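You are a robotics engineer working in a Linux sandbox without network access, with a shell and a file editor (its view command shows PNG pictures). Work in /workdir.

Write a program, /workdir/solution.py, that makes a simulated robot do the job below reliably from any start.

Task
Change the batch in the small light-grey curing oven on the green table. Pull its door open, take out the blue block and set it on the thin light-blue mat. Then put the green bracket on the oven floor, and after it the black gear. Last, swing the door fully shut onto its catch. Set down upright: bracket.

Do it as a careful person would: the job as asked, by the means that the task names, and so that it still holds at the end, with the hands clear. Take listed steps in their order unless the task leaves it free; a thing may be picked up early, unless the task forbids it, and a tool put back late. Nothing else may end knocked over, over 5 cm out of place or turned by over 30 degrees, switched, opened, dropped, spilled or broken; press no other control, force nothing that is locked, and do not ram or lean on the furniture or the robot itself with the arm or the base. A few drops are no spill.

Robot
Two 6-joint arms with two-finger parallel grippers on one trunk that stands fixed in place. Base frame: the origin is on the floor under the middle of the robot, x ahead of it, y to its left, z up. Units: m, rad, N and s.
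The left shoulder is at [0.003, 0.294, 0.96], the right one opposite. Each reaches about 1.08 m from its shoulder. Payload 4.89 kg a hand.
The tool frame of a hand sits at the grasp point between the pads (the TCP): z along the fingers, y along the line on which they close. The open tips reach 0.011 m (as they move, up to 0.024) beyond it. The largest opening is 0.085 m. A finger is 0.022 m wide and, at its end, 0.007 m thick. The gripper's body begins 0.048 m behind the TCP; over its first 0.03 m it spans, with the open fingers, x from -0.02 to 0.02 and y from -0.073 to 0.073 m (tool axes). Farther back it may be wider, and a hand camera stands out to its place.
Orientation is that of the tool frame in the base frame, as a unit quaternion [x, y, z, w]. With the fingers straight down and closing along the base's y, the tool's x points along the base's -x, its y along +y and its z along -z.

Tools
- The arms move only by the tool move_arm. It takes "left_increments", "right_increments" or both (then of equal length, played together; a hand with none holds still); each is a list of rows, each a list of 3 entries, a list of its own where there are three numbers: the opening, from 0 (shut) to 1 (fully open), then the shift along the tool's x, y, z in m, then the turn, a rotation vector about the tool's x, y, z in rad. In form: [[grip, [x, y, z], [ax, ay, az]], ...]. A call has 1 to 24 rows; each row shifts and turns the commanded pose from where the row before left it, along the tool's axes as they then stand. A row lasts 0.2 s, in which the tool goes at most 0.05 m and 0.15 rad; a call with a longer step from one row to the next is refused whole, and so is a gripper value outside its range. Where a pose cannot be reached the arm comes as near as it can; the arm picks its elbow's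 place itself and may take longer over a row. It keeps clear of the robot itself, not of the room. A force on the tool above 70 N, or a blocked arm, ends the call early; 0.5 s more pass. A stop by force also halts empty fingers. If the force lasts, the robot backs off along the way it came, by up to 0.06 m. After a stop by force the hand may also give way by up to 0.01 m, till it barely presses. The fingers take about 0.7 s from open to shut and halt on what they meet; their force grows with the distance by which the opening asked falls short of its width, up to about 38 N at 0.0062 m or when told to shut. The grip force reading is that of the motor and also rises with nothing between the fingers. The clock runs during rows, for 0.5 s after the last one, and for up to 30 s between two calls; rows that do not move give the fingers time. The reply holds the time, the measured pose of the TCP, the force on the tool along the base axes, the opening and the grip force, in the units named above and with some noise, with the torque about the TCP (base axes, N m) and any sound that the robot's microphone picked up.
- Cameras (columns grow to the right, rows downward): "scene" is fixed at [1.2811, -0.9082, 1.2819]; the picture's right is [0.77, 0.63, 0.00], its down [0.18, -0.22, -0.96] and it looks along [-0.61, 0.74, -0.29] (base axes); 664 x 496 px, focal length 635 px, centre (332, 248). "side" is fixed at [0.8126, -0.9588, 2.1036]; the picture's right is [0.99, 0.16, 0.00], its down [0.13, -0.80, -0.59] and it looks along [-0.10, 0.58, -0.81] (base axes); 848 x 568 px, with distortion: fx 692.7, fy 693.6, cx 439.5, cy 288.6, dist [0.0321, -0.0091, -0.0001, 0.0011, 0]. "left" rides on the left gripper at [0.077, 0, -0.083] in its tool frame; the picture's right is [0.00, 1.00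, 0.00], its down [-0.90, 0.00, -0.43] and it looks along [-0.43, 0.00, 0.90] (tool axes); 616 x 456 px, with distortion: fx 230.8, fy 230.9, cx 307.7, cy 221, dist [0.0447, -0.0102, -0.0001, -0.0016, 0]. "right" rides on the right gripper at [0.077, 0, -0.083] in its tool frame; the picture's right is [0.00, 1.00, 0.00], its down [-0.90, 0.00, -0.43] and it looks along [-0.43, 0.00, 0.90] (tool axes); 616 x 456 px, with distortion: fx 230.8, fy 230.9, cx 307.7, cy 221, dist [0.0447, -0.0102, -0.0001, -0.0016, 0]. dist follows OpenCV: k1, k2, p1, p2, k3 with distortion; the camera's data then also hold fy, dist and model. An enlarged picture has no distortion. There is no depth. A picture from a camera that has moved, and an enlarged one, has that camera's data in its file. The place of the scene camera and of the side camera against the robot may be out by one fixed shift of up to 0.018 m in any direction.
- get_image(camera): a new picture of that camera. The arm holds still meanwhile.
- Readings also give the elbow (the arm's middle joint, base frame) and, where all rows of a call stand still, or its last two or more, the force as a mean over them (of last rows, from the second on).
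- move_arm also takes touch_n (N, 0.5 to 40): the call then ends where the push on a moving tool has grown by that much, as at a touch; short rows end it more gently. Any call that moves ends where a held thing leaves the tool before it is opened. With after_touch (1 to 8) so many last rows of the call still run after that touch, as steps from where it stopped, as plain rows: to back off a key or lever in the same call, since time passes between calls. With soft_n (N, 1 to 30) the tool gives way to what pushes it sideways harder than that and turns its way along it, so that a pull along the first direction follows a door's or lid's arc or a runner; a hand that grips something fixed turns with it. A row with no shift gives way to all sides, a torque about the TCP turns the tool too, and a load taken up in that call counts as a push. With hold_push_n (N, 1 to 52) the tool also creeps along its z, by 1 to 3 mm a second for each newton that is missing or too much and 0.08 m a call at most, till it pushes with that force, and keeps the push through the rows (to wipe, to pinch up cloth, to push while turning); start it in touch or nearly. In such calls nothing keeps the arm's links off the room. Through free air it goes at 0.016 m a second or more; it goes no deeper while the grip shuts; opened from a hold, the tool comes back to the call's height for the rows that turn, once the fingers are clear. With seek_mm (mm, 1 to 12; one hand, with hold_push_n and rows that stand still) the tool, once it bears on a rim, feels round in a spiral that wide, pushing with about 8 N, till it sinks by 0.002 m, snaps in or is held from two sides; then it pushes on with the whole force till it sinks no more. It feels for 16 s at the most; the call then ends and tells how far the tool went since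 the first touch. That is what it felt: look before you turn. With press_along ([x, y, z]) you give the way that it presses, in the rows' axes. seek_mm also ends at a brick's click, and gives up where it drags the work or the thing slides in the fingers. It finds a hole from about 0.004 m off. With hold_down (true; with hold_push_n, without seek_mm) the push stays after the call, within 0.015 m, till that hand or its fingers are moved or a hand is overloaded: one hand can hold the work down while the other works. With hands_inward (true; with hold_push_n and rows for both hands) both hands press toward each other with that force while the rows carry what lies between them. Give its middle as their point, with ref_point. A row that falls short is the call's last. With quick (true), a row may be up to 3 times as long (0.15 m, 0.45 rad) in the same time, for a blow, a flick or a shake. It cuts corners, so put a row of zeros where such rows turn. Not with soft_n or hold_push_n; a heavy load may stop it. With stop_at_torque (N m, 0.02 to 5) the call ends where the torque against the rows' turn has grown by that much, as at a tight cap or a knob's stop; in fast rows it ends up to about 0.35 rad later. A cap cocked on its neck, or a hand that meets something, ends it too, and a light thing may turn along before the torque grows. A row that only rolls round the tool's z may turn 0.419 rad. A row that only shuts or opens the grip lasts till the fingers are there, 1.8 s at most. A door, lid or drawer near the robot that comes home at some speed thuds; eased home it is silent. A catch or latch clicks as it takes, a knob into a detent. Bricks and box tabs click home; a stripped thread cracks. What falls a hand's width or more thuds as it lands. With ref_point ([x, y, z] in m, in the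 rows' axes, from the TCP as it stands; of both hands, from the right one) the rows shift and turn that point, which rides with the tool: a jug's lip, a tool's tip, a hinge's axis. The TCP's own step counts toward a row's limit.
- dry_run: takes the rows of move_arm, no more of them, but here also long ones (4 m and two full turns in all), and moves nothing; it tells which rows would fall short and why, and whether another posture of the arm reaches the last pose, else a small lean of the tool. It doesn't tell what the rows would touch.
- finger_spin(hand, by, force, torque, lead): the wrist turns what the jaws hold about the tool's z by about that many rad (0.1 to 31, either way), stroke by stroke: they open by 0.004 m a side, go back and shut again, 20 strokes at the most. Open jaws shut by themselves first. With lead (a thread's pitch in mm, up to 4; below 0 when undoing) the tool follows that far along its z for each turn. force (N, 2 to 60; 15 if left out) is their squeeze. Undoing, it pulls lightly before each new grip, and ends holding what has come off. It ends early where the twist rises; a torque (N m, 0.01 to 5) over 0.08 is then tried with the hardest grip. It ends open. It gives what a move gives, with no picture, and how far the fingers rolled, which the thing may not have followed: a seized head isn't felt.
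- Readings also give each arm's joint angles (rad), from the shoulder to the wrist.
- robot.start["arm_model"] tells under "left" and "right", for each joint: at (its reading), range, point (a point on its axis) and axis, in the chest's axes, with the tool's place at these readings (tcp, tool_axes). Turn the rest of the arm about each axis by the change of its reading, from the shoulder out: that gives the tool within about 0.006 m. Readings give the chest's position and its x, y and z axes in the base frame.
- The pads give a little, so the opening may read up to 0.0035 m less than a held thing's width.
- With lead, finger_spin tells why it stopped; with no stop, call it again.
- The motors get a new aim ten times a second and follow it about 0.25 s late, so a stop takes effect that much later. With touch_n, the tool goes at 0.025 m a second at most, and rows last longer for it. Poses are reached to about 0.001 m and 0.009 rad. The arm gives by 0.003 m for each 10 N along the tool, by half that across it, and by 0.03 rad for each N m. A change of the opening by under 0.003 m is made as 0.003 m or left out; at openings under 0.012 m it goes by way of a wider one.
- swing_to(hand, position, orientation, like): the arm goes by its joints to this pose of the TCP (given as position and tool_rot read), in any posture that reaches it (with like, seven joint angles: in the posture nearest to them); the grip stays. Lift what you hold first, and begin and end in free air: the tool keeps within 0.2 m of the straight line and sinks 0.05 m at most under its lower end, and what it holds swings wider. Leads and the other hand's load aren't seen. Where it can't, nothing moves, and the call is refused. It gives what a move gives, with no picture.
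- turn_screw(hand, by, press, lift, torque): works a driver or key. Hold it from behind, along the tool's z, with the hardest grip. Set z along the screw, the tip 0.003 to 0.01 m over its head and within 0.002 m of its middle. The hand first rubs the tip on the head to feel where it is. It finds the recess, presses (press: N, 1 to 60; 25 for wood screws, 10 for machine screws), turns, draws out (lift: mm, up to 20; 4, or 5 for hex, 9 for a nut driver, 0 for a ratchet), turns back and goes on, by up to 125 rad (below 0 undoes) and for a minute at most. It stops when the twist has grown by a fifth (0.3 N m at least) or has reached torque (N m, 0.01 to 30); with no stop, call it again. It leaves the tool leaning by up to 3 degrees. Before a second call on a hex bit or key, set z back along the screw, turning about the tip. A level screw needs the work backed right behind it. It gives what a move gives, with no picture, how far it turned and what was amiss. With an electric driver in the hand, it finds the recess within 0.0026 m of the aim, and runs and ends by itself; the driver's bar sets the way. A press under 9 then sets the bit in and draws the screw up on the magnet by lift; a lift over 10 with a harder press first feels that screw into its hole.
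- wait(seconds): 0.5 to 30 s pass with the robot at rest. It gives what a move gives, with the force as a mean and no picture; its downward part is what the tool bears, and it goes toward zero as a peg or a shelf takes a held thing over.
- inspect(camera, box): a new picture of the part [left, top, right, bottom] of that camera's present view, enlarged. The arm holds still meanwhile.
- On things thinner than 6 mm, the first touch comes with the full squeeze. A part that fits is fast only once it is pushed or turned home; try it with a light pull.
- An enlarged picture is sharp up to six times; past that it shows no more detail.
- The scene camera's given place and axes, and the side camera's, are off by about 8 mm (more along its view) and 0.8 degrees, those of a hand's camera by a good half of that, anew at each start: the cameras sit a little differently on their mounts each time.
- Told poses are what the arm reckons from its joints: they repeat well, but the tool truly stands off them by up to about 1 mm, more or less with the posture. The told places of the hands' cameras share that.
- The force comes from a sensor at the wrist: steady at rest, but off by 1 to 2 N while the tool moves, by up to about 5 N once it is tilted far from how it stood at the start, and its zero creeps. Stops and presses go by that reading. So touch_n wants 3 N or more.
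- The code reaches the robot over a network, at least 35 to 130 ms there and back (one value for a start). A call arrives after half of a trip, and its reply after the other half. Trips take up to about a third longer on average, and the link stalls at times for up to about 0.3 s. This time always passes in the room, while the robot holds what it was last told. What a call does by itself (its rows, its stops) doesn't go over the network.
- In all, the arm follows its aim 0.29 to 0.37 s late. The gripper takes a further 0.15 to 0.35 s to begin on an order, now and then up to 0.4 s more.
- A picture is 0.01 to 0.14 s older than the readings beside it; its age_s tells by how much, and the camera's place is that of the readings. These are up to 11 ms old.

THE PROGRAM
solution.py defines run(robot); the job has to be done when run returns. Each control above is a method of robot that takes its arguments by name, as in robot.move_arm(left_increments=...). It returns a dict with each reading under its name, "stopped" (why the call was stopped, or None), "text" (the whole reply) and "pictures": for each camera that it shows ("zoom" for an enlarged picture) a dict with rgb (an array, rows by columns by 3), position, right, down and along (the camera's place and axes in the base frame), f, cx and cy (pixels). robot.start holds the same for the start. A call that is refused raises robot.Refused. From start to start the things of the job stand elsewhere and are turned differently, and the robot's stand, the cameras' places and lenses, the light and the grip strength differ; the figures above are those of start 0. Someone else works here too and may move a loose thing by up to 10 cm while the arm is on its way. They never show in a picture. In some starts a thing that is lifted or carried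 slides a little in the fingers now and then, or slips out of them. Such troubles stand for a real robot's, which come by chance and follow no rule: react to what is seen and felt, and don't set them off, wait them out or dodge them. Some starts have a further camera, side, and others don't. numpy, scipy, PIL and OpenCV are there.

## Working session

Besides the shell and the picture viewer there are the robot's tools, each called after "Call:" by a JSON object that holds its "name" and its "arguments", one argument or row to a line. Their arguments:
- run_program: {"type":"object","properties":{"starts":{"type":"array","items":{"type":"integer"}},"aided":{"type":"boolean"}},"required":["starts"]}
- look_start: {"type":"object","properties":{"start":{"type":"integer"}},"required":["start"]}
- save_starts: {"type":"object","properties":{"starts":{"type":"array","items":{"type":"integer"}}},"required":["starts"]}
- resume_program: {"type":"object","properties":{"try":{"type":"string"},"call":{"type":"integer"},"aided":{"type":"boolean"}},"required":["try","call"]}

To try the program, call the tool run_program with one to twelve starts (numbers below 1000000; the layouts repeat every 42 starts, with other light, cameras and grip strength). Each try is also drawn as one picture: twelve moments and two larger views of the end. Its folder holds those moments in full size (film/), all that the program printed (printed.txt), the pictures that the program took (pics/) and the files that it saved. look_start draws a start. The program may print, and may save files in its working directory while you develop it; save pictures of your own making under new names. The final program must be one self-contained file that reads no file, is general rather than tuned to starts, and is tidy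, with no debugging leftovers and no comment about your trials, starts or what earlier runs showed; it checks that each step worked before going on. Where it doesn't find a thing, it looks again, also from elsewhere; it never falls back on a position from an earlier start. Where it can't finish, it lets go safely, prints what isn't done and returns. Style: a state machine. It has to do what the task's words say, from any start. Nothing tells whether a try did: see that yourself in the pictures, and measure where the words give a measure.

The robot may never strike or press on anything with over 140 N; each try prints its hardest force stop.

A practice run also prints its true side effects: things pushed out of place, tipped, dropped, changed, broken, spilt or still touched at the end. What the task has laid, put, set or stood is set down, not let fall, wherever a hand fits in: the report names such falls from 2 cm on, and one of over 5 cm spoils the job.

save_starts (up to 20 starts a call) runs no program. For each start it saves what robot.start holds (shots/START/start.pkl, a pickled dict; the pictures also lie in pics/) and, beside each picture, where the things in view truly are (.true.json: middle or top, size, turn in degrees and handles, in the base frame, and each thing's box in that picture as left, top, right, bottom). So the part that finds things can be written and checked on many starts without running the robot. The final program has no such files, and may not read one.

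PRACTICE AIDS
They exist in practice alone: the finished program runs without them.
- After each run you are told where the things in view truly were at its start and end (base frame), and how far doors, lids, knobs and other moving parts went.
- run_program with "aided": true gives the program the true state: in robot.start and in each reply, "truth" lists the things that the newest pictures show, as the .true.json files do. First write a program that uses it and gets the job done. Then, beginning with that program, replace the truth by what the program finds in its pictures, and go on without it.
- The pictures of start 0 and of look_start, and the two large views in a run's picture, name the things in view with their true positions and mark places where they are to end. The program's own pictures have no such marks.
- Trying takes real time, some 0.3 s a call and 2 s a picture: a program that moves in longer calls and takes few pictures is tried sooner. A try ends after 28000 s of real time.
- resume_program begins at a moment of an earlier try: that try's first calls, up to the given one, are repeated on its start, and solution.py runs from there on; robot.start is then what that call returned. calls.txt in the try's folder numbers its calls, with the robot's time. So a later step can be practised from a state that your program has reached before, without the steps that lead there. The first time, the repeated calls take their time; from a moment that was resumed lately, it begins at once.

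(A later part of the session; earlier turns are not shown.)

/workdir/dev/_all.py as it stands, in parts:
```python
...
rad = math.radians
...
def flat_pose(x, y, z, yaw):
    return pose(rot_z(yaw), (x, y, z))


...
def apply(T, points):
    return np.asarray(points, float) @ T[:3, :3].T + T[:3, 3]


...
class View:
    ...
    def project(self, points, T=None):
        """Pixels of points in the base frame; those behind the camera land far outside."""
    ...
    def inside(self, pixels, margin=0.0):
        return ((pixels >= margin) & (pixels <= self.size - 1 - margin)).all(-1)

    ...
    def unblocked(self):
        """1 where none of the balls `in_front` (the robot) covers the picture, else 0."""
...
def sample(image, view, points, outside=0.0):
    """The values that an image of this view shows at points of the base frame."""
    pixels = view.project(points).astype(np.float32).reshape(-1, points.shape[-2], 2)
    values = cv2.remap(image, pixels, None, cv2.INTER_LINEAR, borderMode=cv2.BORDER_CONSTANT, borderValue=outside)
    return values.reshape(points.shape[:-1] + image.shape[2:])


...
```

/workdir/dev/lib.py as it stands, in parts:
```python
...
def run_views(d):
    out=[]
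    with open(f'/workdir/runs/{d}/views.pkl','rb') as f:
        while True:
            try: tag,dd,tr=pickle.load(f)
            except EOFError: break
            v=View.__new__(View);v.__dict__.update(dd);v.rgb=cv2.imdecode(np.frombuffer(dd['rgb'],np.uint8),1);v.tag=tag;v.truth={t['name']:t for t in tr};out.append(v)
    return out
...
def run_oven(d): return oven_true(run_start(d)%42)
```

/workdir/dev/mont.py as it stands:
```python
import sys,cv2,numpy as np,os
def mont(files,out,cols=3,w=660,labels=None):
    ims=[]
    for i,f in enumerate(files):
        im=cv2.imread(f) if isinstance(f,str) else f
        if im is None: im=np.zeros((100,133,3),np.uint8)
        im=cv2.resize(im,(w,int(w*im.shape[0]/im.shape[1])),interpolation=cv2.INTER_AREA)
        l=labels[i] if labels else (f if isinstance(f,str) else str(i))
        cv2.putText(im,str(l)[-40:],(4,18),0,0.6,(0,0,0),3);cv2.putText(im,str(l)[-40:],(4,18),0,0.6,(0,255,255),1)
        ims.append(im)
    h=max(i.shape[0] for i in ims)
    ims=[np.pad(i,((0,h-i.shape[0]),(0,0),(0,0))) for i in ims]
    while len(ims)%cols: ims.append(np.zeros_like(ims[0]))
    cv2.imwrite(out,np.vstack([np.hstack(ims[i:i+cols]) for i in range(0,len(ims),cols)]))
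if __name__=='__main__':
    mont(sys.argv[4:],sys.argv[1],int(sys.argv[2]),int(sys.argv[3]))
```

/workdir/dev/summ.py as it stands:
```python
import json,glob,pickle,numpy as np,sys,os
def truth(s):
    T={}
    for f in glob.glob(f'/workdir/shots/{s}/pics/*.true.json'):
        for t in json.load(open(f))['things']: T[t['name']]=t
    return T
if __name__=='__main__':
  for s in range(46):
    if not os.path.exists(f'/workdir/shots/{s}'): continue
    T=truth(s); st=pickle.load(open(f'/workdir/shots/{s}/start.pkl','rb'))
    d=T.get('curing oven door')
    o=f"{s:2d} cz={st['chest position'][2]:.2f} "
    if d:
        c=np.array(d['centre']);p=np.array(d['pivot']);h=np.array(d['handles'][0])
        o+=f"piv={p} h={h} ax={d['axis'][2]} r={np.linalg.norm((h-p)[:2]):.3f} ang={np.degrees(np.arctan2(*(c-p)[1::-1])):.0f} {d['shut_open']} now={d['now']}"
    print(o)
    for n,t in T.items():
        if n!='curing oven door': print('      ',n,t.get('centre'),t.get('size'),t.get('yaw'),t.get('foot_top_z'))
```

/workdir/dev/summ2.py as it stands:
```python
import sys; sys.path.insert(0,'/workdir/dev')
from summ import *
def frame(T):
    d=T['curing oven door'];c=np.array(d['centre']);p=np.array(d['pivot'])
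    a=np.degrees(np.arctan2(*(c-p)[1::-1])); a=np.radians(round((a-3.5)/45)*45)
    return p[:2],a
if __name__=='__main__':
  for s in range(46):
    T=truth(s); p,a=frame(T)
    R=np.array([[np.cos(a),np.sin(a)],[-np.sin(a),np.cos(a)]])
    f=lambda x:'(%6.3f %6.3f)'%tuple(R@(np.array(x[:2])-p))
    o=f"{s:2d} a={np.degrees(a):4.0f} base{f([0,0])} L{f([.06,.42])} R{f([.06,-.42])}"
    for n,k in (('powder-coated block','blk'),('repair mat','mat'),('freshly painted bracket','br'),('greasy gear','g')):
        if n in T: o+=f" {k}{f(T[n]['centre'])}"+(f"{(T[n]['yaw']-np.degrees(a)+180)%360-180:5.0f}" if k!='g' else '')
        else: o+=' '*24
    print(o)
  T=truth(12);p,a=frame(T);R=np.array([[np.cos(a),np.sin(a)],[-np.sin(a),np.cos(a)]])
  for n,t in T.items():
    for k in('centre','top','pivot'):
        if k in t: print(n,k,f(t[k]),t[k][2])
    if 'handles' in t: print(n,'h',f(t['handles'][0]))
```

Call:
{"name": "run_program", "arguments": {
  "starts": [49,64,44,73,76,43,63,80,42,74,55,50],
  "aided": true
}}

```text
start 49: the program ran to its end; ended at 48 s after 36 calls; force stops 0; side effects: none; picture: runs/014_start49/film.png
truly, at the start (base frame, m): curing oven door middle [0.388, -0.856, 1.049], turned to 0.0 degrees (shut 0.0, open 105.0); powder-coated block middle [0.483, -1.01, 0.952], turned -160.0 degrees; repair mat middle [0.296, -0.679, 0.901], turned 45.0 degrees; freshly painted bracket middle [0.035, -0.8, 0.93], turned 110.0 degrees; greasy gear middle [0.208, -0.838, 0.92], turned 111.0 degrees; strap buckle middle [0.259, -0.62, 0.909], turned 53.0 degrees
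truly, at the end (base frame, m): curing oven door middle [0.392, -0.627, 1.049], turned to 99.5 degrees (shut 0.0, open 105.0); powder-coated block middle [0.483, -1.01, 0.952], turned -160.0 degrees; repair mat middle [0.297, -0.679, 0.901], turned 45.0 degrees; freshly painted bracket middle [0.035, -0.8, 0.93], turned 110.0 degrees; floor of the curing oven top [0.488, -0.969, 0.94], turned -135.0 degrees; greasy gear middle [0.18, -0.781, 0.92], turned 92.0 degrees; curing oven dial middle [0.248, -0.997, 1.03], turned to -0.0 degrees (shut 0.0, open 270.0); strap buckle middle [0.259, -0.62, 0.909], turned 53.0 degrees; wooden box corner middle [0.116, -1.044, 0.935], turned -135.0 degrees; assembly table left top drawer middle [0.199, -0.877, 0.786], slid to 0.0 (shut 0.0, open 0.383)
truly, parts that move: curing oven door turns from 0 (shut) to 105 (open) degrees: 0 at the start, 0 to 99.6 on the way, 99.5 at the end; curing oven dial turns from 0 (shut) to 270 (open) degrees: -0 at the start, -0 to -0 on the way, -0 at the end; assembly table left top drawer slides from 0 (shut) to 383 (open) mm: 0 at the start, 0 to 0 on the way, 0 at the end; assembly table left second drawer slides from 0 (shut) to 383 (open) mm: 0 at the start, 0 to 0 on the way, 0 at the end
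first oven error [-2.8  2.7] -0.08
no view (0.45, -0.38, 1.28)
no view (0.72, -0.22, 1.28)
no view (0.52, -0.06, 1.26)
survey oven error [-2.3 -2.2] -0.01
134 [-0.0009  0.003   0.0048  0.0061  0.0041  0.0004]
swing 0.023

start 64: the program ran to its end; ended at 70 s after 45 calls; force stops 0; side effects: none; picture: runs/014_start64/film.png
truly, at the start (base frame, m): curing oven door middle [0.715, 0.034, 1.049], turned to 0.0 degrees (shut 0.0, open 105.0); powder-coated block middle [0.868, 0.074, 0.952], turned 51.0 degrees; repair mat middle [0.54, -0.06, 0.901], turned 135.0 degrees; freshly painted bracket middle [0.682, -0.296, 0.93], turned 18.0 degrees; floor of the curing oven top [0.827, 0.134, 0.94], turned -45.0 degrees; greasy gear middle [0.67, -0.168, 0.92], turned 78.0 degrees; strap buckle middle [0.481, -0.097, 0.909], turned 143.0 degrees; curing oven dial middle [0.856, -0.106, 1.03], turned to -0.0 degrees (shut 0.0, open 270.0)
truly, at the end (base frame, m): curing oven door middle [0.488, 0.036, 1.049], turned to 98.5 degrees (shut 0.0, open 105.0); powder-coated block middle [0.868, 0.074, 0.952], turned 51.0 degrees; repair mat middle [0.54, -0.06, 0.901], turned 135.0 degrees; freshly painted bracket middle [0.682, -0.296, 0.93], turned 18.0 degrees; floor of the curing oven top [0.827, 0.134, 0.94], turned -45.0 degrees; greasy gear middle [0.669, -0.169, 0.92], turned 79.0 degrees; curing oven dial middle [0.856, -0.106, 1.03], turned to -0.0 degrees (shut 0.0, open 270.0); strap buckle middle [0.481, -0.097, 0.909], turned 143.0 degrees; assembly table left top drawer middle [0.736, -0.155, 0.786], slid to 0.0 (shut 0.0, open 0.383); wooden box corner middle [0.904, -0.24, 0.935], turned -45.0 degrees; assembly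 table left second drawer middle [0.736, -0.155, 0.686], slid to 0.0 (shut 0.0, open 0.383); glue gun trigger middle [1.147, -0.169, 0.995], slid to -0.0 (shut 0.0, open 0.003)
truly, parts that move: curing oven door turns from 0 (shut) to 105 (open) degrees: 0 at the start, 0 to 98.5 on the way, 98.5 at the end; curing oven dial turns from 0 (shut) to 270 (open) degrees: -0 at the start, -0 to -0 on the way, -0 at the end; glue gun switch turns from 0 (shut) to 50 (open) degrees: -0 at the start, -0 to -0 on the way, -0 at the end; glue gun trigger slides from 0 (shut) to 3 (open) mm: -0 at the start, -0 to -0 on the way, -0 at the end; glue stick slides from 0 (shut) to 45 (open) mm: 0 at the start, 0 to 0 on the way, 0 at the end; assembly table left top drawer slides from 0 (shut) to 383 (open) mm: 0 at the start, 0 to 0 on the way, 0 at the end; assembly table left second drawer slides from 0 (shut) to 383 (open) mm: 0 at the start, 0 to 0 on the way, 0 at the end
first oven error [2.2 2.5] 0.16
survey oven error [-0.2 -3.5] 0.31
370 [ 0.0001 -0.0002  0.0035 -0.0039 -0.005  -0.0114]
swing 0.03

start 44: the program ran to its end; ended at 73 s after 46 calls; force stops 0; side effects: none; picture: runs/014_start44/film.png
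truly, at the start (base frame, m): curing oven door middle [0.609, -0.002, 1.049], turned to 0.0 degrees (shut 0.0, open 105.0); repair mat middle [0.448, -0.109, 0.901], turned 135.0 degrees; freshly painted bracket middle [0.678, -0.369, 0.93], turned 17.0 degrees; greasy gear middle [0.849, -0.183, 0.922], turned 45.0 degrees; curing oven dial middle [0.75, -0.142, 1.03], turned to -0.0 degrees (shut 0.0, open 270.0); strap buckle middle [0.389, -0.147, 0.909], turned 143.0 degrees; wooden box corner middle [0.812, -0.289, 0.935], turned -45.0 degrees; assembly table left top drawer middle [0.63, -0.191, 0.786], slid to 0.0 (shut 0.0, open 0.383)
truly, at the end (base frame, m): curing oven door middle [0.38, 0.003, 1.049], turned to 99.6 degrees (shut 0.0, open 105.0); powder-coated block middle [0.801, 0.176, 0.952], turned -94.0 degrees; repair mat middle [0.448, -0.109, 0.901], turned 135.0 degrees; freshly painted bracket middle [0.678, -0.369, 0.93], turned 17.0 degrees; floor of the curing oven top [0.721, 0.099, 0.94], turned -45.0 degrees; greasy gear middle [0.849, -0.183, 0.922], turned 45.0 degrees; curing oven dial middle [0.75, -0.142, 1.03], turned to -0.0 degrees (shut 0.0, open 270.0); strap buckle middle [0.389, -0.147, 0.909], turned 143.0 degrees; assembly table left top drawer middle [0.63, -0.191, 0.786], slid to 0.0 (shut 0.0, open 0.383); wooden box corner middle [0.812, -0.289, 0.935], turned -45.0 degrees; assembly table left second drawer middle [0.63, -0.191, 0.686], slid to 0.0 (shut 0.0, open 0.383); glue gun trigger middle [1.041, -0.204, 0.995], slid to -0.0 (shut 0.0, open 0.003)
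truly, parts that move: curing oven door turns from 0 (shut) to 105 (open) degrees: 0 at the start, 0 to 99.6 on the way, 99.6 at the end; curing oven dial turns from 0 (shut) to 270 (open) degrees: -0 at the start, -0 to -0 on the way, -0 at the end; assembly table left top drawer slides from 0 (shut) to 383 (open) mm: 0 at the start, 0 to 0 on the way, 0 at the end; glue gun switch turns from 0 (shut) to 50 (open) degrees: -0 at the start, -0 to -0 on the way, -0 at the end; glue gun trigger slides from 0 (shut) to 3 (open) mm: -0 at the start, -0 to -0 on the way, -0 at the end; glue stick slides from 0 (shut) to 45 (open) mm: 0 at the start, 0 to 0 on the way, 0 at the end; assembly table left second drawer slides from 0 (shut) to 383 (open) mm: 0 at the start, 0 to 0 on the way, 0 at the end
first oven error [ 1.  -0.7] -0.02
survey oven error [-0.9 -0.3] 0.33
348 [ 0.002  -0.0004  0.0011 -0.0044  0.0003 -0.0004]
swing 0.03

start 73: the program ran to its end; ended at 73 s after 46 calls; force stops 0; side effects: none; picture: runs/014_start73/film.png
truly, at the start (base frame, m): curing oven door middle [0.644, 0.034, 1.049], turned to 0.0 degrees (shut 0.0, open 105.0); powder-coated block middle [0.817, 0.122, 0.952], turned 45.0 degrees; repair mat middle [0.515, -0.095, 0.901], turned 40.0 degrees; freshly painted bracket middle [0.741, -0.366, 0.93], turned 17.0 degrees; floor of the curing oven top [0.757, 0.134, 0.94], turned -45.0 degrees; greasy gear middle [0.894, -0.151, 0.92], turned -71.0 degrees; strap buckle middle [0.483, -0.032, 0.909], turned 48.0 degrees; curing oven dial middle [0.785, -0.106, 1.03], turned to -0.0 degrees (shut 0.0, open 270.0)
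truly, at the end (base frame, m): curing oven door middle [0.416, 0.038, 1.049], turned to 99.1 degrees (shut 0.0, open 105.0); powder-coated block middle [0.817, 0.122, 0.952], turned 45.0 degrees; repair mat middle [0.515, -0.095, 0.901], turned 40.0 degrees; freshly painted bracket middle [0.741, -0.366, 0.93], turned 17.0 degrees; floor of the curing oven top [0.757, 0.134, 0.94], turned -45.0 degrees; greasy gear middle [0.894, -0.151, 0.92], turned -71.0 degrees; curing oven dial middle [0.785, -0.106, 1.03], turned to -0.0 degrees (shut 0.0, open 270.0); strap buckle middle [0.483, -0.032, 0.909], turned 48.0 degrees; assembly table left top drawer middle [0.665, -0.155, 0.786], slid to 0.0 (shut 0.0, open 0.383); wooden box corner middle [0.844, -0.25, 0.935], turned -45.0 degrees; assembly table left second drawer middle [0.665, -0.155, 0.686], slid to 0.0 (shut 0.0, open 0.383); glue gun trigger middle [1.076, -0.169, 0.995], slid to -0.0 (shut 0.0, open 0.003)
truly, parts that move: curing oven door turns from 0 (shut) to 105 (open) degrees: 0 at the start, 0 to 99.1 on the way, 99.1 at the end; curing oven dial turns from 0 (shut) to 270 (open) degrees: -0 at the start, -0 to -0 on the way, -0 at the end; glue gun trigger slides from 0 (shut) to 3 (open) mm: -0 at the start, -0 to -0 on the way, -0 at the end; glue stick slides from 0 (shut) to 45 (open) mm: 0 at the start, 0 to 0 on the way, 0 at the end; assembly table left top drawer slides from 0 (shut) to 383 (open) mm: 0 at the start, 0 to 0 on the way, 0 at the end; assembly table left second drawer slides from 0 (shut) to 383 (open) mm: 0 at the start, 0 to 0 on the way, 0 at the end
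first oven error [-2.6  4. ] 0.3
survey oven error [ 0.6 -2. ] 0.26
365 [-0.0035 -0.0013 -0.011  -0.0001  0.0032  0.0052]
swing 0.03

start 76: the program ran to its end; ended at 69 s after 44 calls; force stops 0; side effects: none; picture: runs/014_start76/film.png
truly, at the start (base frame, m): curing oven door middle [0.679, -0.432, 1.049], turned to 0.0 degrees (shut 0.0, open 105.0); powder-coated block middle [0.836, -0.472, 0.952], turned 116.0 degrees; repair mat middle [0.49, -0.388, 0.901], turned 90.0 degrees; freshly painted bracket middle [0.424, -0.568, 0.93], turned 156.0 degrees; greasy gear middle [0.402, -0.845, 0.92], turned 120.0 degrees; curing oven dial middle [0.68, -0.63, 1.03], turned to -0.0 degrees (shut 0.0, open 270.0); strap buckle middle [0.422, -0.373, 0.909], turned 98.0 degrees; wooden box corner middle [0.62, -0.773, 0.935], turned -90.0 degrees
truly, at the end (base frame, m): curing oven door middle [0.521, -0.268, 1.049], turned to 98.9 degrees (shut 0.0, open 105.0); powder-coated block middle [0.836, -0.472, 0.952], turned 116.0 degrees; repair mat middle [0.49, -0.388, 0.901], turned 90.0 degrees; freshly painted bracket middle [0.424, -0.568, 0.93], turned 156.0 degrees; floor of the curing oven top [0.83, -0.44, 0.94], turned -90.0 degrees; greasy gear middle [0.402, -0.845, 0.92], turned 120.0 degrees; curing oven dial middle [0.68, -0.63, 1.03], turned to -0.0 degrees (shut 0.0, open 270.0); strap buckle middle [0.422, -0.373, 0.909], turned 98.0 degrees; wooden box corner middle [0.62, -0.773, 0.935], turned -90.0 degrees; assembly table left top drawer middle [0.56, -0.58, 0.786], slid to 0.0 (shut 0.0, open 0.383); assembly table left second drawer middle [0.56, -0.58, 0.686], slid to 0.0 (shut 0.0, open 0.383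)
truly, parts that move: curing oven door turns from 0 (shut) to 105 (open) degrees: 0 at the start, 0 to 98.9 on the way, 98.9 at the end; curing oven dial turns from 0 (shut) to 270 (open) degrees: -0 at the start, -0 to -0 on the way, -0 at the end; glue gun switch turns from 0 (shut) to 50 (open) degrees: -0 at the start, -0 to -0 on the way, -0 at the end; assembly table left top drawer slides from 0 (shut) to 383 (open) mm: 0 at the start, 0 to 0 on the way, 0 at the end; assembly table left second drawer slides from 0 (shut) to 383 (open) mm: 0 at the start, 0 to 0 on the way, 0 at the end
first oven error [ 2.9 -5.7] 0.2
survey oven error [ 0.7 -2.9] 0.26
324 [ 0.0005 -0.0023  0.0062  0.0008  0.0078 -0.0017]
swing 0.03

start 43: the program ran to its end; ended at 71 s after 45 calls; force stops 0; side effects: none; picture: runs/014_start43/film.png
truly, at the start (base frame, m): curing oven door middle [0.786, 0.104, 1.049], turned to 0.0 degrees (shut 0.0, open 105.0); repair mat middle [0.646, -0.021, 0.901], turned 48.0 degrees; freshly painted bracket middle [0.795, -0.231, 0.93], turned 57.0 degrees; floor of the curing oven top [0.898, 0.205, 0.94], turned -45.0 degrees; greasy gear middle [0.847, -0.34, 0.92], turned 148.0 degrees
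truly, at the end (base frame, m): curing oven door middle [0.557, 0.109, 1.049], turned to 99.5 degrees (shut 0.0, open 105.0); powder-coated block middle [0.813, 0.244, 0.952], turned 89.0 degrees; repair mat middle [0.646, -0.021, 0.901], turned 48.0 degrees; freshly painted bracket middle [0.795, -0.231, 0.93], turned 57.0 degrees; floor of the curing oven top [0.898, 0.205, 0.94], turned -45.0 degrees; greasy gear middle [0.847, -0.34, 0.92], turned 148.0 degrees; curing oven dial middle [0.926, -0.036, 1.03], turned to -0.0 degrees (shut 0.0, open 270.0); strap buckle middle [0.605, 0.036, 0.909], turned 56.0 degrees; assembly table left top drawer middle [0.806, -0.085, 0.786], slid to 0.0 (shut 0.0, open 0.383); wooden box corner middle [0.974, -0.168, 0.935], turned -45.0 degrees; assembly table left second drawer middle [0.806, -0.085, 0.686], slid to 0.0 (shut 0.0, open 0.383); glue gun trigger middle [1.217, -0.098, 0.995], slid to -0.0 (shut 0.0, open 0.003)
truly, parts that move: curing oven door turns from 0 (shut) to 105 (open) degrees: 0 at the start, 0 to 99.6 on the way, 99.5 at the end; curing oven dial turns from 0 (shut) to 270 (open) degrees: -0 at the start, -0 to -0 on the way, -0 at the end; glue gun switch turns from 0 (shut) to 50 (open) degrees: -0 at the start, -0 to -0 on the way, -0 at the end; glue gun trigger slides from 0 (shut) to 3 (open) mm: -0 at the start, -0 to -0 on the way, -0 at the end; assembly table left top drawer slides from 0 (shut) to 383 (open) mm: 0 at the start, 0 to 0 on the way, 0 at the end; glue stick slides from 0 (shut) to 45 (open) mm: 0 at the start, 0 to 0 on the way, 0 at the end; assembly table left second drawer slides from 0 (shut) to 383 (open) mm: 0 at the start, 0 to 0 on the way, 0 at the end
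first oven error [-0.  -7.6] 0.46
survey oven error [-0.5 -2.4] 0.14
256 [-0.0002 -0.0011 -0.0022  0.0009  0.0063  0.005 ]
swing 0.03

start 63: the program ran to its end; ended at 73 s after 46 calls; force stops 0; side effects: none; picture: runs/014_start63/film.png
truly, at the start (base frame, m): curing oven door middle [0.929, 0.218, 1.049], turned to 0.0 degrees (shut 0.0, open 105.0); repair mat middle [0.744, 0.244, 0.901], turned -8.0 degrees; freshly painted bracket middle [0.655, -0.057, 0.93], turned 13.0 degrees; greasy gear middle [0.668, -0.179, 0.92], turned -98.0 degrees; strap buckle middle [0.769, 0.31, 0.909], turned 0.0 degrees
truly, at the end (base frame, m): curing oven door middle [0.771, 0.382, 1.049], turned to 98.9 degrees (shut 0.0, open 105.0); powder-coated block middle [1.127, 0.216, 0.952], turned 31.0 degrees; repair mat middle [0.744, 0.244, 0.901], turned -8.0 degrees; freshly painted bracket middle [0.655, -0.057, 0.93], turned 13.0 degrees; floor of the curing oven top [1.08, 0.21, 0.94], turned -90.0 degrees; greasy gear middle [0.668, -0.179, 0.92], turned -98.0 degrees; curing oven dial middle [0.93, 0.02, 1.03], turned to -0.0 degrees (shut 0.0, open 270.0); strap buckle middle [0.769, 0.31, 0.909], turned 0.0 degrees; assembly table left top drawer middle [0.81, 0.07, 0.786], slid to 0.0 (shut 0.0, open 0.383); wooden box corner middle [0.87, -0.105, 0.935], turned -90.0 degrees; assembly table left second drawer middle [0.81, 0.07, 0.686], slid to 0.0 (shut 0.0, open 0.383); glue gun trigger middle [1.092, -0.23, 0.995], slid to -0.0 (shut 0.0, open 0.003); glue gun middle [1.09, -0.23, 0.977], turned -90.0 degrees
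truly, parts that move: curing oven door turns from 0 (shut) to 105 (open) degrees: 0 at the start, 0 to 99 on the way, 98.9 at the end; curing oven dial turns from 0 (shut) to 270 (open) degrees: -0 at the start, -0 to -0 on the way, -0 at the end; glue gun switch turns from 0 (shut) to 50 (open) degrees: -0 at the start, -0 to -0 on the way, -0 at the end; glue gun trigger slides from 0 (shut) to 3 (open) mm: -0 at the start, -0 to -0 on the way, -0 at the end; assembly table left top drawer slides from 0 (shut) to 383 (open) mm: 0 at the start, 0 to 0 on the way, 0 at the end; glue stick slides from 0 (shut) to 45 (open) mm: 0 at the start, 0 to 0 on the way, 0 at the end; assembly table left second drawer slides from 0 (shut) to 383 (open) mm: 0 at the start, 0 to 0 on the way, 0 at the end
first oven error [-11.4   1.3] 0.36
survey oven error [ 0.4 -1.9] 0.4
317 [ 0.0002  0.004  -0.0014 -0.0068  0.0042 -0.0069]
swing 0.03

start 80: the program ran to its end; ended at 68 s after 45 calls; force stops 0; side effects: none; picture: runs/014_start80/film.png
truly, at the start (base frame, m): curing oven door middle [0.929, 0.318, 1.049], turned to 0.0 degrees (shut 0.0, open 105.0); repair mat middle [0.755, 0.245, 0.901], turned -162.0 degrees; freshly painted bracket middle [0.645, -0.195, 0.93], turned 115.0 degrees; greasy gear middle [0.776, -0.212, 0.92], turned -81.0 degrees; strap buckle middle [0.762, 0.175, 0.909], turned -154.0 degrees
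truly, at the end (base frame, m): curing oven door middle [0.771, 0.484, 1.049], turned to 99.7 degrees (shut 0.0, open 105.0); powder-coated block middle [1.091, 0.394, 0.952], turned -44.0 degrees; repair mat middle [0.755, 0.245, 0.901], turned -162.0 degrees; freshly painted bracket middle [0.645, -0.195, 0.93], turned 115.0 degrees; floor of the curing oven top [1.08, 0.31, 0.94], turned -90.0 degrees; greasy gear middle [0.776, -0.212, 0.92], turned -81.0 degrees; strap buckle middle [0.762, 0.175, 0.909], turned -154.0 degrees; curing oven dial middle [0.93, 0.12, 1.03], turned to -0.0 degrees (shut 0.0, open 270.0); assembly table left top drawer middle [0.81, 0.17, 0.786], slid to 0.0 (shut 0.0, open 0.383); assembly table left second drawer middle [0.81, 0.17, 0.686], slid to 0.0 (shut 0.0, open 0.383); wooden box corner middle [0.87, -0.165, 0.935], turned -90.0 degrees; glue gun trigger middle [1.092, -0.13, 0.995], slid to -0.0 (shut 0.0, open 0.003); glue gun middle [1.09, -0.13, 0.977], turned -90.0 degrees; assembly table left third drawer middle [0.801, 0.17, 0.562], slid to 0.0 (shut 0.0, open 0.383)
truly, parts that move: curing oven door turns from 0 (shut) to 105 (open) degrees: 0 at the start, 0 to 99.7 on the way, 99.7 at the end; curing oven dial turns from 0 (shut) to 270 (open) degrees: -0 at the start, -0 to -0 on the way, -0 at the end; glue gun switch turns from 0 (shut) to 50 (open) degrees: -0 at the start, -0 to -0 on the way, -0 at the end; glue gun trigger slides from 0 (shut) to 3 (open) mm: -0 at the start, -0 to -0 on the way, -0 at the end; assembly table left top drawer slides from 0 (shut) to 383 (open) mm: 0 at the start, 0 to 0 on the way, 0 at the end; glue stick slides from 0 (shut) to 45 (open) mm: 0 at the start, 0 to 0 on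 the way, 0 at the end; assembly table left second drawer slides from 0 (shut) to 383 (open) mm: 0 at the start, 0 to 0 on the way, 0 at the end; assembly table left third drawer slides from 0 (shut) to 383 (open) mm: 0 at the start, 0 to 0 on the way, 0 at the end
first oven error [-9.   0.4] 0.24
survey oven error [ 1.5 -0.2] -0.04
361 [-0.0015 -0.0035  0.0042  0.009  -0.0071 -0.0016]
swing 0.03

start 42: the program ran to its end; ended at 68 s after 43 calls; force stops 0; side effects: none; picture: runs/014_start42/film.png
truly, at the start (base frame, m): curing oven door middle [0.68, 0.069, 1.049], turned to 0.0 degrees (shut 0.0, open 105.0); powder-coated block middle [0.711, 0.194, 0.952], turned 117.0 degrees; repair mat middle [0.53, -0.1, 0.901], turned -128.0 degrees; freshly painted bracket middle [0.991, -0.514, 0.93], turned -135.0 degrees; greasy gear middle [0.77, -0.236, 0.92], turned -39.0 degrees; strap buckle middle [0.574, -0.155, 0.909], turned -120.0 degrees; curing oven dial middle [0.82, -0.071, 1.03], turned to -0.0 degrees (shut 0.0, open 270.0)
truly, at the end (base frame, m): curing oven door middle [0.451, 0.073, 1.049], turned to 99.3 degrees (shut 0.0, open 105.0); powder-coated block middle [0.711, 0.194, 0.952], turned 117.0 degrees; repair mat middle [0.53, -0.1, 0.901], turned -128.0 degrees; freshly painted bracket middle [0.991, -0.514, 0.93], turned -135.0 degrees; floor of the curing oven top [0.792, 0.17, 0.94], turned -45.0 degrees; greasy gear middle [0.77, -0.236, 0.92], turned -39.0 degrees; curing oven dial middle [0.82, -0.071, 1.03], turned to -0.0 degrees (shut 0.0, open 270.0); strap buckle middle [0.574, -0.155, 0.909], turned -120.0 degrees; assembly table left top drawer middle [0.7, -0.12, 0.786], slid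 to 0.0 (shut 0.0, open 0.383); assembly table left second drawer middle [0.7, -0.12, 0.686], slid to 0.0 (shut 0.0, open 0.383); wooden box corner middle [0.964, -0.3, 0.935], turned -45.0 degrees
truly, parts that move: curing oven door turns from 0 (shut) to 105 (open) degrees: 0 at the start, 0 to 99.3 on the way, 99.3 at the end; curing oven dial turns from 0 (shut) to 270 (open) degrees: -0 at the start, -0 to -0 on the way, -0 at the end; glue stick slides from 0 (shut) to 45 (open) mm: 0 at the start, 0 to 0 on the way, 0 at the end; assembly table left top drawer slides from 0 (shut) to 383 (open) mm: 0 at the start, 0 to 0 on the way, 0 at the end; assembly table left second drawer slides from 0 (shut) to 383 (open) mm: 0 at the start, 0 to 0 on the way, 0 at the end; glue gun trigger slides from 0 (shut) to 3 (open) mm: -0 at the start, -0 to -0 on the way, -0 at the end
first oven error [0.1 2.1] 0.39
survey oven error [-0.2 -2.2] 0.19
326 [ 0.0003  0.0008  0.0022 -0.0023 -0.0028 -0.0018]
swing 0.03

start 74: the program ran to its end; ended at 72 s after 45 calls; force stops 0; side effects: none; picture: runs/014_start74/film.png
truly, at the start (base frame, m): curing oven door middle [0.879, 0.568, 1.049], turned to 0.0 degrees (shut 0.0, open 105.0); repair mat middle [0.669, 0.586, 0.901], turned -3.0 degrees; freshly painted bracket middle [0.624, 0.072, 0.93], turned 89.0 degrees; greasy gear middle [0.727, 0.067, 0.92], turned 177.0 degrees; cable joint clamped in its holder middle [0.8, -0.06, 0.923], turned -90.0 degrees; wooden box corner middle [0.82, 0.089, 0.935], turned -90.0 degrees
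truly, at the end (base frame, m): curing oven door middle [0.721, 0.731, 1.049], turned to 98.8 degrees (shut 0.0, open 105.0); powder-coated block middle [0.984, 0.531, 0.952], turned 117.0 degrees; repair mat middle [0.669, 0.586, 0.901], turned -3.0 degrees; freshly painted bracket middle [0.624, 0.072, 0.93], turned 89.0 degrees; floor of the curing oven top [1.03, 0.56, 0.94], turned -90.0 degrees; greasy gear middle [0.727, 0.067, 0.92], turned 177.0 degrees; curing oven dial middle [0.88, 0.37, 1.03], turned to -0.0 degrees (shut 0.0, open 270.0); strap buckle middle [0.688, 0.654, 0.909], turned 5.0 degrees; assembly table left top drawer middle [0.76, 0.42, 0.786], slid to 0.0 (shut 0.0, open 0.383); assembly table left second drawer middle [0.76, 0.42, 0.686], slid to 0.0 (shut 0.0, open 0.383); wooden box corner middle [0.82, 0.089, 0.935], turned -90.0 degrees; glue gun trigger middle [1.042, 0.12, 0.995], slid to -0.0 (shut 0.0, open 0.003)
truly, parts that move: curing oven door turns from 0 (shut) to 105 (open) degrees: 0 at the start, 0 to 98.8 on the way, 98.8 at the end; curing oven dial turns from 0 (shut) to 270 (open) degrees: -0 at the start, -0 to -0 on the way, -0 at the end; glue gun switch turns from 0 (shut) to 50 (open) degrees: -0 at the start, -0 to -0 on the way, -0 at the end; glue gun trigger slides from 0 (shut) to 3 (open) mm: -0 at the start, -0 to -0 on the way, -0 at the end; glue stick slides from 0 (shut) to 45 (open) mm: 0 at the start, 0 to 0 on the way, 0 at the end; assembly table left top drawer slides from 0 (shut) to 383 (open) mm: 0 at the start, 0 to 0 on the way, 0 at the end; assembly table left second drawer slides from 0 (shut) to 383 (open) mm: 0 at the start, 0 to 0 on the way, 0 at the end
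first oven error [-1.5  1.7] 0.52
survey oven error [-0. -1.] 0.12
405 [-0.001  -0.0048  0.0055  0.0065 -0.0009  0.0001]
swing 0.03

start 55: the program ran to its end; ended at 70 s after 45 calls; force stops 0; side effects: none; picture: runs/014_start55/film.png
truly, at the start (base frame, m): curing oven door middle [0.715, 0.034, 1.049], turned to 0.0 degrees (shut 0.0, open 105.0); powder-coated block middle [0.918, 0.121, 0.952], turned -64.0 degrees; repair mat middle [0.625, -0.14, 0.901], turned 33.0 degrees; freshly painted bracket middle [0.81, -0.476, 0.93], turned -10.0 degrees; greasy gear middle [0.991, -0.519, 0.92], turned 149.0 degrees; strap buckle middle [0.6, -0.074, 0.909], turned 41.0 degrees
truly, at the end (base frame, m): curing oven door middle [0.486, 0.038, 1.049], turned to 99.6 degrees (shut 0.0, open 105.0); powder-coated block middle [0.918, 0.121, 0.952], turned -64.0 degrees; repair mat middle [0.625, -0.14, 0.901], turned 33.0 degrees; freshly painted bracket middle [0.81, -0.476, 0.93], turned -10.0 degrees; floor of the curing oven top [0.827, 0.134, 0.94], turned -45.0 degrees; greasy gear middle [0.991, -0.519, 0.92], turned 149.0 degrees; curing oven dial middle [0.856, -0.106, 1.03], turned to -0.0 degrees (shut 0.0, open 270.0); strap buckle middle [0.6, -0.074, 0.909], turned 41.0 degrees; assembly table left top drawer middle [0.736, -0.155, 0.786], slid to 0.0 (shut 0.0, open 0.383); assembly table left second drawer middle [0.736, -0.155, 0.686], slid to 0.0 (shut 0.0, open 0.383); wooden box corner middle [1.012, -0.347, 0.935], turned -45.0 degrees; glue gun trigger middle [1.147, -0.169, 0.995], slid to -0.0 (shut 0.0, open 0.003)
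truly, parts that move: curing oven door turns from 0 (shut) to 105 (open) degrees: 0 at the start, 0 to 99.6 on the way, 99.6 at the end; curing oven dial turns from 0 (shut) to 270 (open) degrees: -0 at the start, -0 to -0 on the way, -0 at the end; glue gun switch turns from 0 (shut) to 50 (open) degrees: -0 at the start, -0 to -0 on the way, -0 at the end; glue gun trigger slides from 0 (shut) to 3 (open) mm: -0 at the start, -0 to -0 on the way, -0 at the end; glue stick slides from 0 (shut) to 45 (open) mm: 0 at the start, 0 to 0 on the way, 0 at the end; assembly table left top drawer slides from 0 (shut) to 383 (open) mm: 0 at the start, 0 to 0 on the way, 0 at the end; heat gun switch turns from 0 (shut) to 50 (open) degrees: -0 at the start, -0 to -0 on the way, -0 at the end; assembly table left second drawer slides from 0 (shut) to 383 (open) mm: 0 at the start, 0 to 0 on the way, 0 at the end
first oven error [4.4 3.2] 0.11
survey oven error [1.2 0.3] 0.33
273 [ 0.0027  0.0013  0.0076  0.0063  0.0075 -0.002 ]
swing 0.03

start 50: the program ran to its end; ended at 63 s after 43 calls; force stops 0; side effects: none; picture: runs/014_start50/film.png
truly, at the start (base frame, m): curing oven door middle [0.786, 0.104, 1.049], turned to 0.0 degrees (shut 0.0, open 105.0); repair mat middle [0.595, 0.027, 0.901], turned 135.0 degrees; freshly painted bracket middle [0.86, -0.229, 0.93], turned 7.0 degrees; greasy gear middle [0.655, -0.178, 0.92], turned -53.0 degrees; strap buckle middle [0.536, -0.011, 0.909], turned 143.0 degrees
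truly, at the end (base frame, m): curing oven door middle [0.558, 0.108, 1.049], turned to 99.0 degrees (shut 0.0, open 105.0); powder-coated block middle [0.768, 0.216, 0.952], turned -155.0 degrees; repair mat middle [0.595, 0.027, 0.901], turned 135.0 degrees; freshly painted bracket middle [0.86, -0.229, 0.93], turned 7.0 degrees; floor of the curing oven top [0.898, 0.205, 0.94], turned -45.0 degrees; greasy gear middle [0.655, -0.178, 0.92], turned -53.0 degrees; curing oven dial middle [0.926, -0.036, 1.03], turned to -0.0 degrees (shut 0.0, open 270.0); strap buckle middle [0.536, -0.011, 0.909], turned 143.0 degrees; wooden box corner middle [0.96, -0.154, 0.935], turned -45.0 degrees; assembly table left top drawer middle [0.806, -0.085, 0.786], slid to 0.0 (shut 0.0, open 0.383); assembly table left second drawer middle [0.806, -0.085, 0.686], slid to 0.0 (shut 0.0, open 0.383)
truly, parts that move: curing oven door turns from 0 (shut) to 105 (open) degrees: 0 at the start, 0 to 99 on the way, 99 at the end; curing oven dial turns from 0 (shut) to 270 (open) degrees: -0 at the start, -0 to -0 on the way, -0 at the end; assembly table left top drawer slides from 0 (shut) to 383 (open) mm: 0 at the start, 0 to 0 on the way, 0 at the end; assembly table left second drawer slides from 0 (shut) to 383 (open) mm: 0 at the start, 0 to 0 on the way, 0 at the end; glue gun trigger slides from 0 (shut) to 3 (open) mm: -0 at the start, -0 to -0 on the way, -0 at the end
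first oven error [3.4 6.5] 0.54
survey oven error [ 1.2 -1.9] 0.27
293 [-0.0075  0.0005  0.0017 -0.0045  0.003   0.0033]
swing 0.03
```

```bash
cd /workdir/dev; cat >> lib.py <<'E'
def RUNS(): return sorted(os.path.basename(os.path.dirname(f)) for f in glob.glob('/workdir/runs/*/views.pkl') if '012_start7' not in f)
TN={'block':'powder-coated block','bracket':'freshly painted bracket','gear':'greasy gear','mat':'repair mat','strap':'strap buckle','wood':'wooden box corner'}
def tpose(t,name=None): return flat_pose(t['centre'][0],t['centre'][1],t['foot_top_z'][0],rad(t['yaw']))
def all_truth(V):
    T={}
    for v in V[::-1]: T.update(v.truth)
    return T
E
cat > t11.py <<'E'
from lib import *
np.set_printoptions(linewidth=200,precision=2,suppress=True)
def lc(c):
    c=np.log(np.asarray(c,float)+4);return np.stack([c[...,0]-c[...,1],c[...,2]-c[...,1],np.exp(c.max(-1))-4],-1)
G=lambda xs,ys,z:np.array([(x,y,z) for x in xs for y in ys])
for d in RUNS():
    V=run_views(d);O=run_oven(d);T=all_truth(V);out={}
    for v in V:
        if v.tag not in('survey','close','inside'): continue
        P={'table':apply(O,G(np.arange(.35,.8,.02),np.arange(-.3,-.1,.02),.9)),
           'mat':apply(tpose(T[TN['mat']]),G(np.arange(-.1,.1,.02),np.arange(-.18,.18,.02),.003)),
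           'br':apply(tpose(T[TN['bracket']]),G(np.arange(-.02,.04,.01),np.arange(-.015,.016,.01),.006)),
           'gear':apply(tpose(T[TN['gear']]),G(np.arange(-.015,.016,.005),np.arange(-.015,.016,.005),.02))}
        if v.tag=='inside': P={'blk':apply(tpose(T[TN['block']]),G(np.arange(-.03,.031,.01),np.arange(-.012,.013,.006),.025)),
            'floor':apply(O,G(np.arange(.04,.28,.02),np.arange(.2,.34,.02),.94))}
        for k,p in P.items():
            ok=v.inside(v.project(p),2)&(sample(v.unblocked(),v,p)>.5)
            if ok.mean()>.4: out.setdefault(k,[]).append(np.median(lc(sample(v.rgb,v,p)[ok]),0))
    print(d[9:],' '.join(f"{k} {np.median(x,0)[0]:.2f} {np.median(x,0)[1]:.2f} {np.min(x,0)[2]:.0f}-{np.max(x,0)[2]:.0f} |" for k,x in out.items()))
E
python3 t11.py
```

```text
16 table -0.06 -0.11 143-169 | gear 0.03 -0.03 8-30 | mat -0.13 0.06 214-244 | br -0.65 -0.45 97-179 | blk -0.30 0.73 10-22 | floor -0.02 0.11 9-9 |
19 table 0.01 -0.18 147-189 | br -0.56 -0.55 152-203 | gear 0.13 -0.14 32-74 | mat -0.06 0.01 237-254 | blk -0.13 0.50 8-10 | floor 0.03 0.00 9-9 |
26 table -0.03 -0.14 160-200 | gear 0.07 -0.07 42-64 | mat -0.07 0.00 254-255 | br -0.58 -0.48 189-214 | blk -0.27 0.69 12-17 | floor 0.00 0.00 6-12 |
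42 table -0.02 -0.13 148-190 | br -0.62 -0.51 145-186 | gear 0.09 -0.06 38-65 | mat -0.08 0.03 229-249 | blk -0.26 0.45 138-140 | floor 0.04 0.00 10-12 |
43 table -0.02 -0.24 173-187 | br -0.65 -0.63 157-209 | gear 0.09 -0.18 41-54 | mat -0.06 0.00 254-255 | blk -0.29 0.42 56-74 | floor 0.03 -0.12 8-9 |
44 table -0.03 -0.12 162-190 | br -0.60 -0.46 171-214 | gear 0.09 -0.05 26-56 | mat -0.09 0.00 255-255 | blk -0.14 0.51 7-8 | floor 0.00 0.08 8-9 |
49 mat -0.14 0.05 222-247 | gear 0.00 -0.03 19-36 | table -0.08 -0.10 144-162 | br -0.76 -0.52 148-163 | blk -0.28 0.75 13-15 | floor -0.13 0.08 7-7 |
50 table -0.04 -0.08 146-169 | br -0.69 -0.46 75-186 | mat -0.12 0.06 228-254 | gear 0.06 0.03 36-49 | blk -0.23 0.37 186-206 | floor 0.00 0.12 7-9 |
55 table -0.07 -0.10 136-159 | br -0.72 -0.51 146-168 | gear 0.03 0.00 27-38 | mat -0.14 0.05 220-253 | blk 0.00 0.36 4-6 | floor 0.00 0.15 8-8 |
63 mat -0.11 0.01 245-255 | table -0.06 -0.14 173-191 | br -0.68 -0.51 167-200 | gear 0.03 -0.09 42-47 | blk -0.36 0.71 18-20 | floor -0.08 0.06 11-12 |
64 table -0.04 -0.14 144-170 | gear 0.05 -0.06 20-38 | mat -0.11 0.03 212-246 | br -0.71 -0.52 124-195 | blk -0.31 0.55 35-66 | floor 0.00 0.00 6-8 |
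73 table -0.02 -0.13 165-198 | br -0.61 -0.48 165-222 | gear 0.09 -0.08 43-141 | mat -0.03 0.00 254-255 | blk -0.15 0.64 12-13 | floor 0.00 0.01 6-11 |
74 gear 0.06 0.00 35-63 | table -0.04 -0.08 161-208 | mat -0.08 0.01 253-255 | br -0.70 -0.49 179-186 | blk -0.28 0.48 150-168 | floor 0.00 0.11 10-12 |
76 mat -0.11 0.06 223-254 | table -0.03 -0.09 132-171 | br -0.73 -0.48 138-157 | gear 0.07 0.00 31-49 | blk -0.28 0.78 18-21 | floor 0.00 0.11 6-7 |
80 mat -0.13 0.06 247-255 | gear 0.06 -0.03 24-58 | table -0.05 -0.10 157-191 | br -0.70 -0.51 150-189 | blk -0.25 0.73 12-18 | floor 0.00 0.09 11-12 |
```

```bash
cd /workdir/dev; cat > t12.py <<'E'
from lib import *
ims=[]
for d in sys.argv[1:]:
    V=[v for v in run_views(d) if v.tag.startswith('inside')];O=run_oven(d);T=all_truth(V)
    for v in V:
        p=v.project(apply(O,list(itertools.product((0.02,0.3),(0.1,0.35),(0.94,0.97)))))
        a,b=np.clip([p.min(0),p.max(0)],0,v.size-1).astype(int)
        im=v.rgb[a[1]:b[1],a[0]:b[0],::-1]
        ims.append(cv2.resize((255*np.clip(im/50.,0,1)**.6).astype(np.uint8),(400,260),interpolation=cv2.INTER_CUBIC))
        c=v.project(np.array(T[TN['block']]['centre'])+(0,0,.012)).astype(int)
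        print(d,v.tag,v.size,int(v.f[0]),v.rgb[c[1]-2:c[1]+3,c[0]-2:c[0]+3].reshape(-1,3).mean(0).round(1),v.rgb[c[1]-2:c[1]+3,c[0]-2:c[0]+3].reshape(-1,3).std(0).round(1))
mont(ims,'m1.png',4,400)
E
python3 t12.py 014_start55 014_start44 012_start19 014_start43
```

```text
014_start55 inside [616 456] 230 [2.2 3.1 6. ] [1.8 2.4 2.3]
014_start55 inside zoom [616 456] 554 [2.  3.1 7.7] [2.  2.3 2.8]
014_start55 inside [616 456] 230 [2.6 3.4 7.2] [1.8 1.8 1.6]
014_start55 inside zoom [616 456] 443 [2.3 3.8 6.9] [2.2 2.3 2.4]
014_start44 inside [616 456] 230 [1.6 2.8 7.7] [0.8 0.9 0.9]
014_start44 inside zoom [616 456] 594 [ 3.2  4.5 13.6] [0.9 1.1 1.4]
014_start44 inside [616 456] 230 [2.6 3.2 8.1] [0.9 0.9 1. ]
014_start44 inside zoom [616 456] 443 [ 2.6  3.6 12.5] [0.8 0.8 0.8]
012_start19 inside [616 456] 230 [ 3.8  4.7 11.4] [0.9 1.1 1.4]
012_start19 inside zoom [616 456] 596 [ 4.   4.9 11.8] [1.  1.1 1.3]
012_start19 inside [616 456] 230 [2.6 3.6 8.2] [0.7 0.8 1.1]
012_start19 inside zoom [616 456] 443 [2.4 2.9 7.2] [1.2 1.2 1.1]
014_start43 inside [616 456] 230 [27.9 39.9 62.6] [ 9.8 12.1 16.6]
014_start43 inside zoom [616 456] 596 [33.2 46.4 71.6] [3.  3.9 5.4]
014_start43 inside [616 456] 230 [34.5 47.7 73.5] [4.5 6.  7.8]
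014_start43 inside zoom [616 456] 443 [38.5 53.4 81.4] [3.3 4.3 5.7]
```

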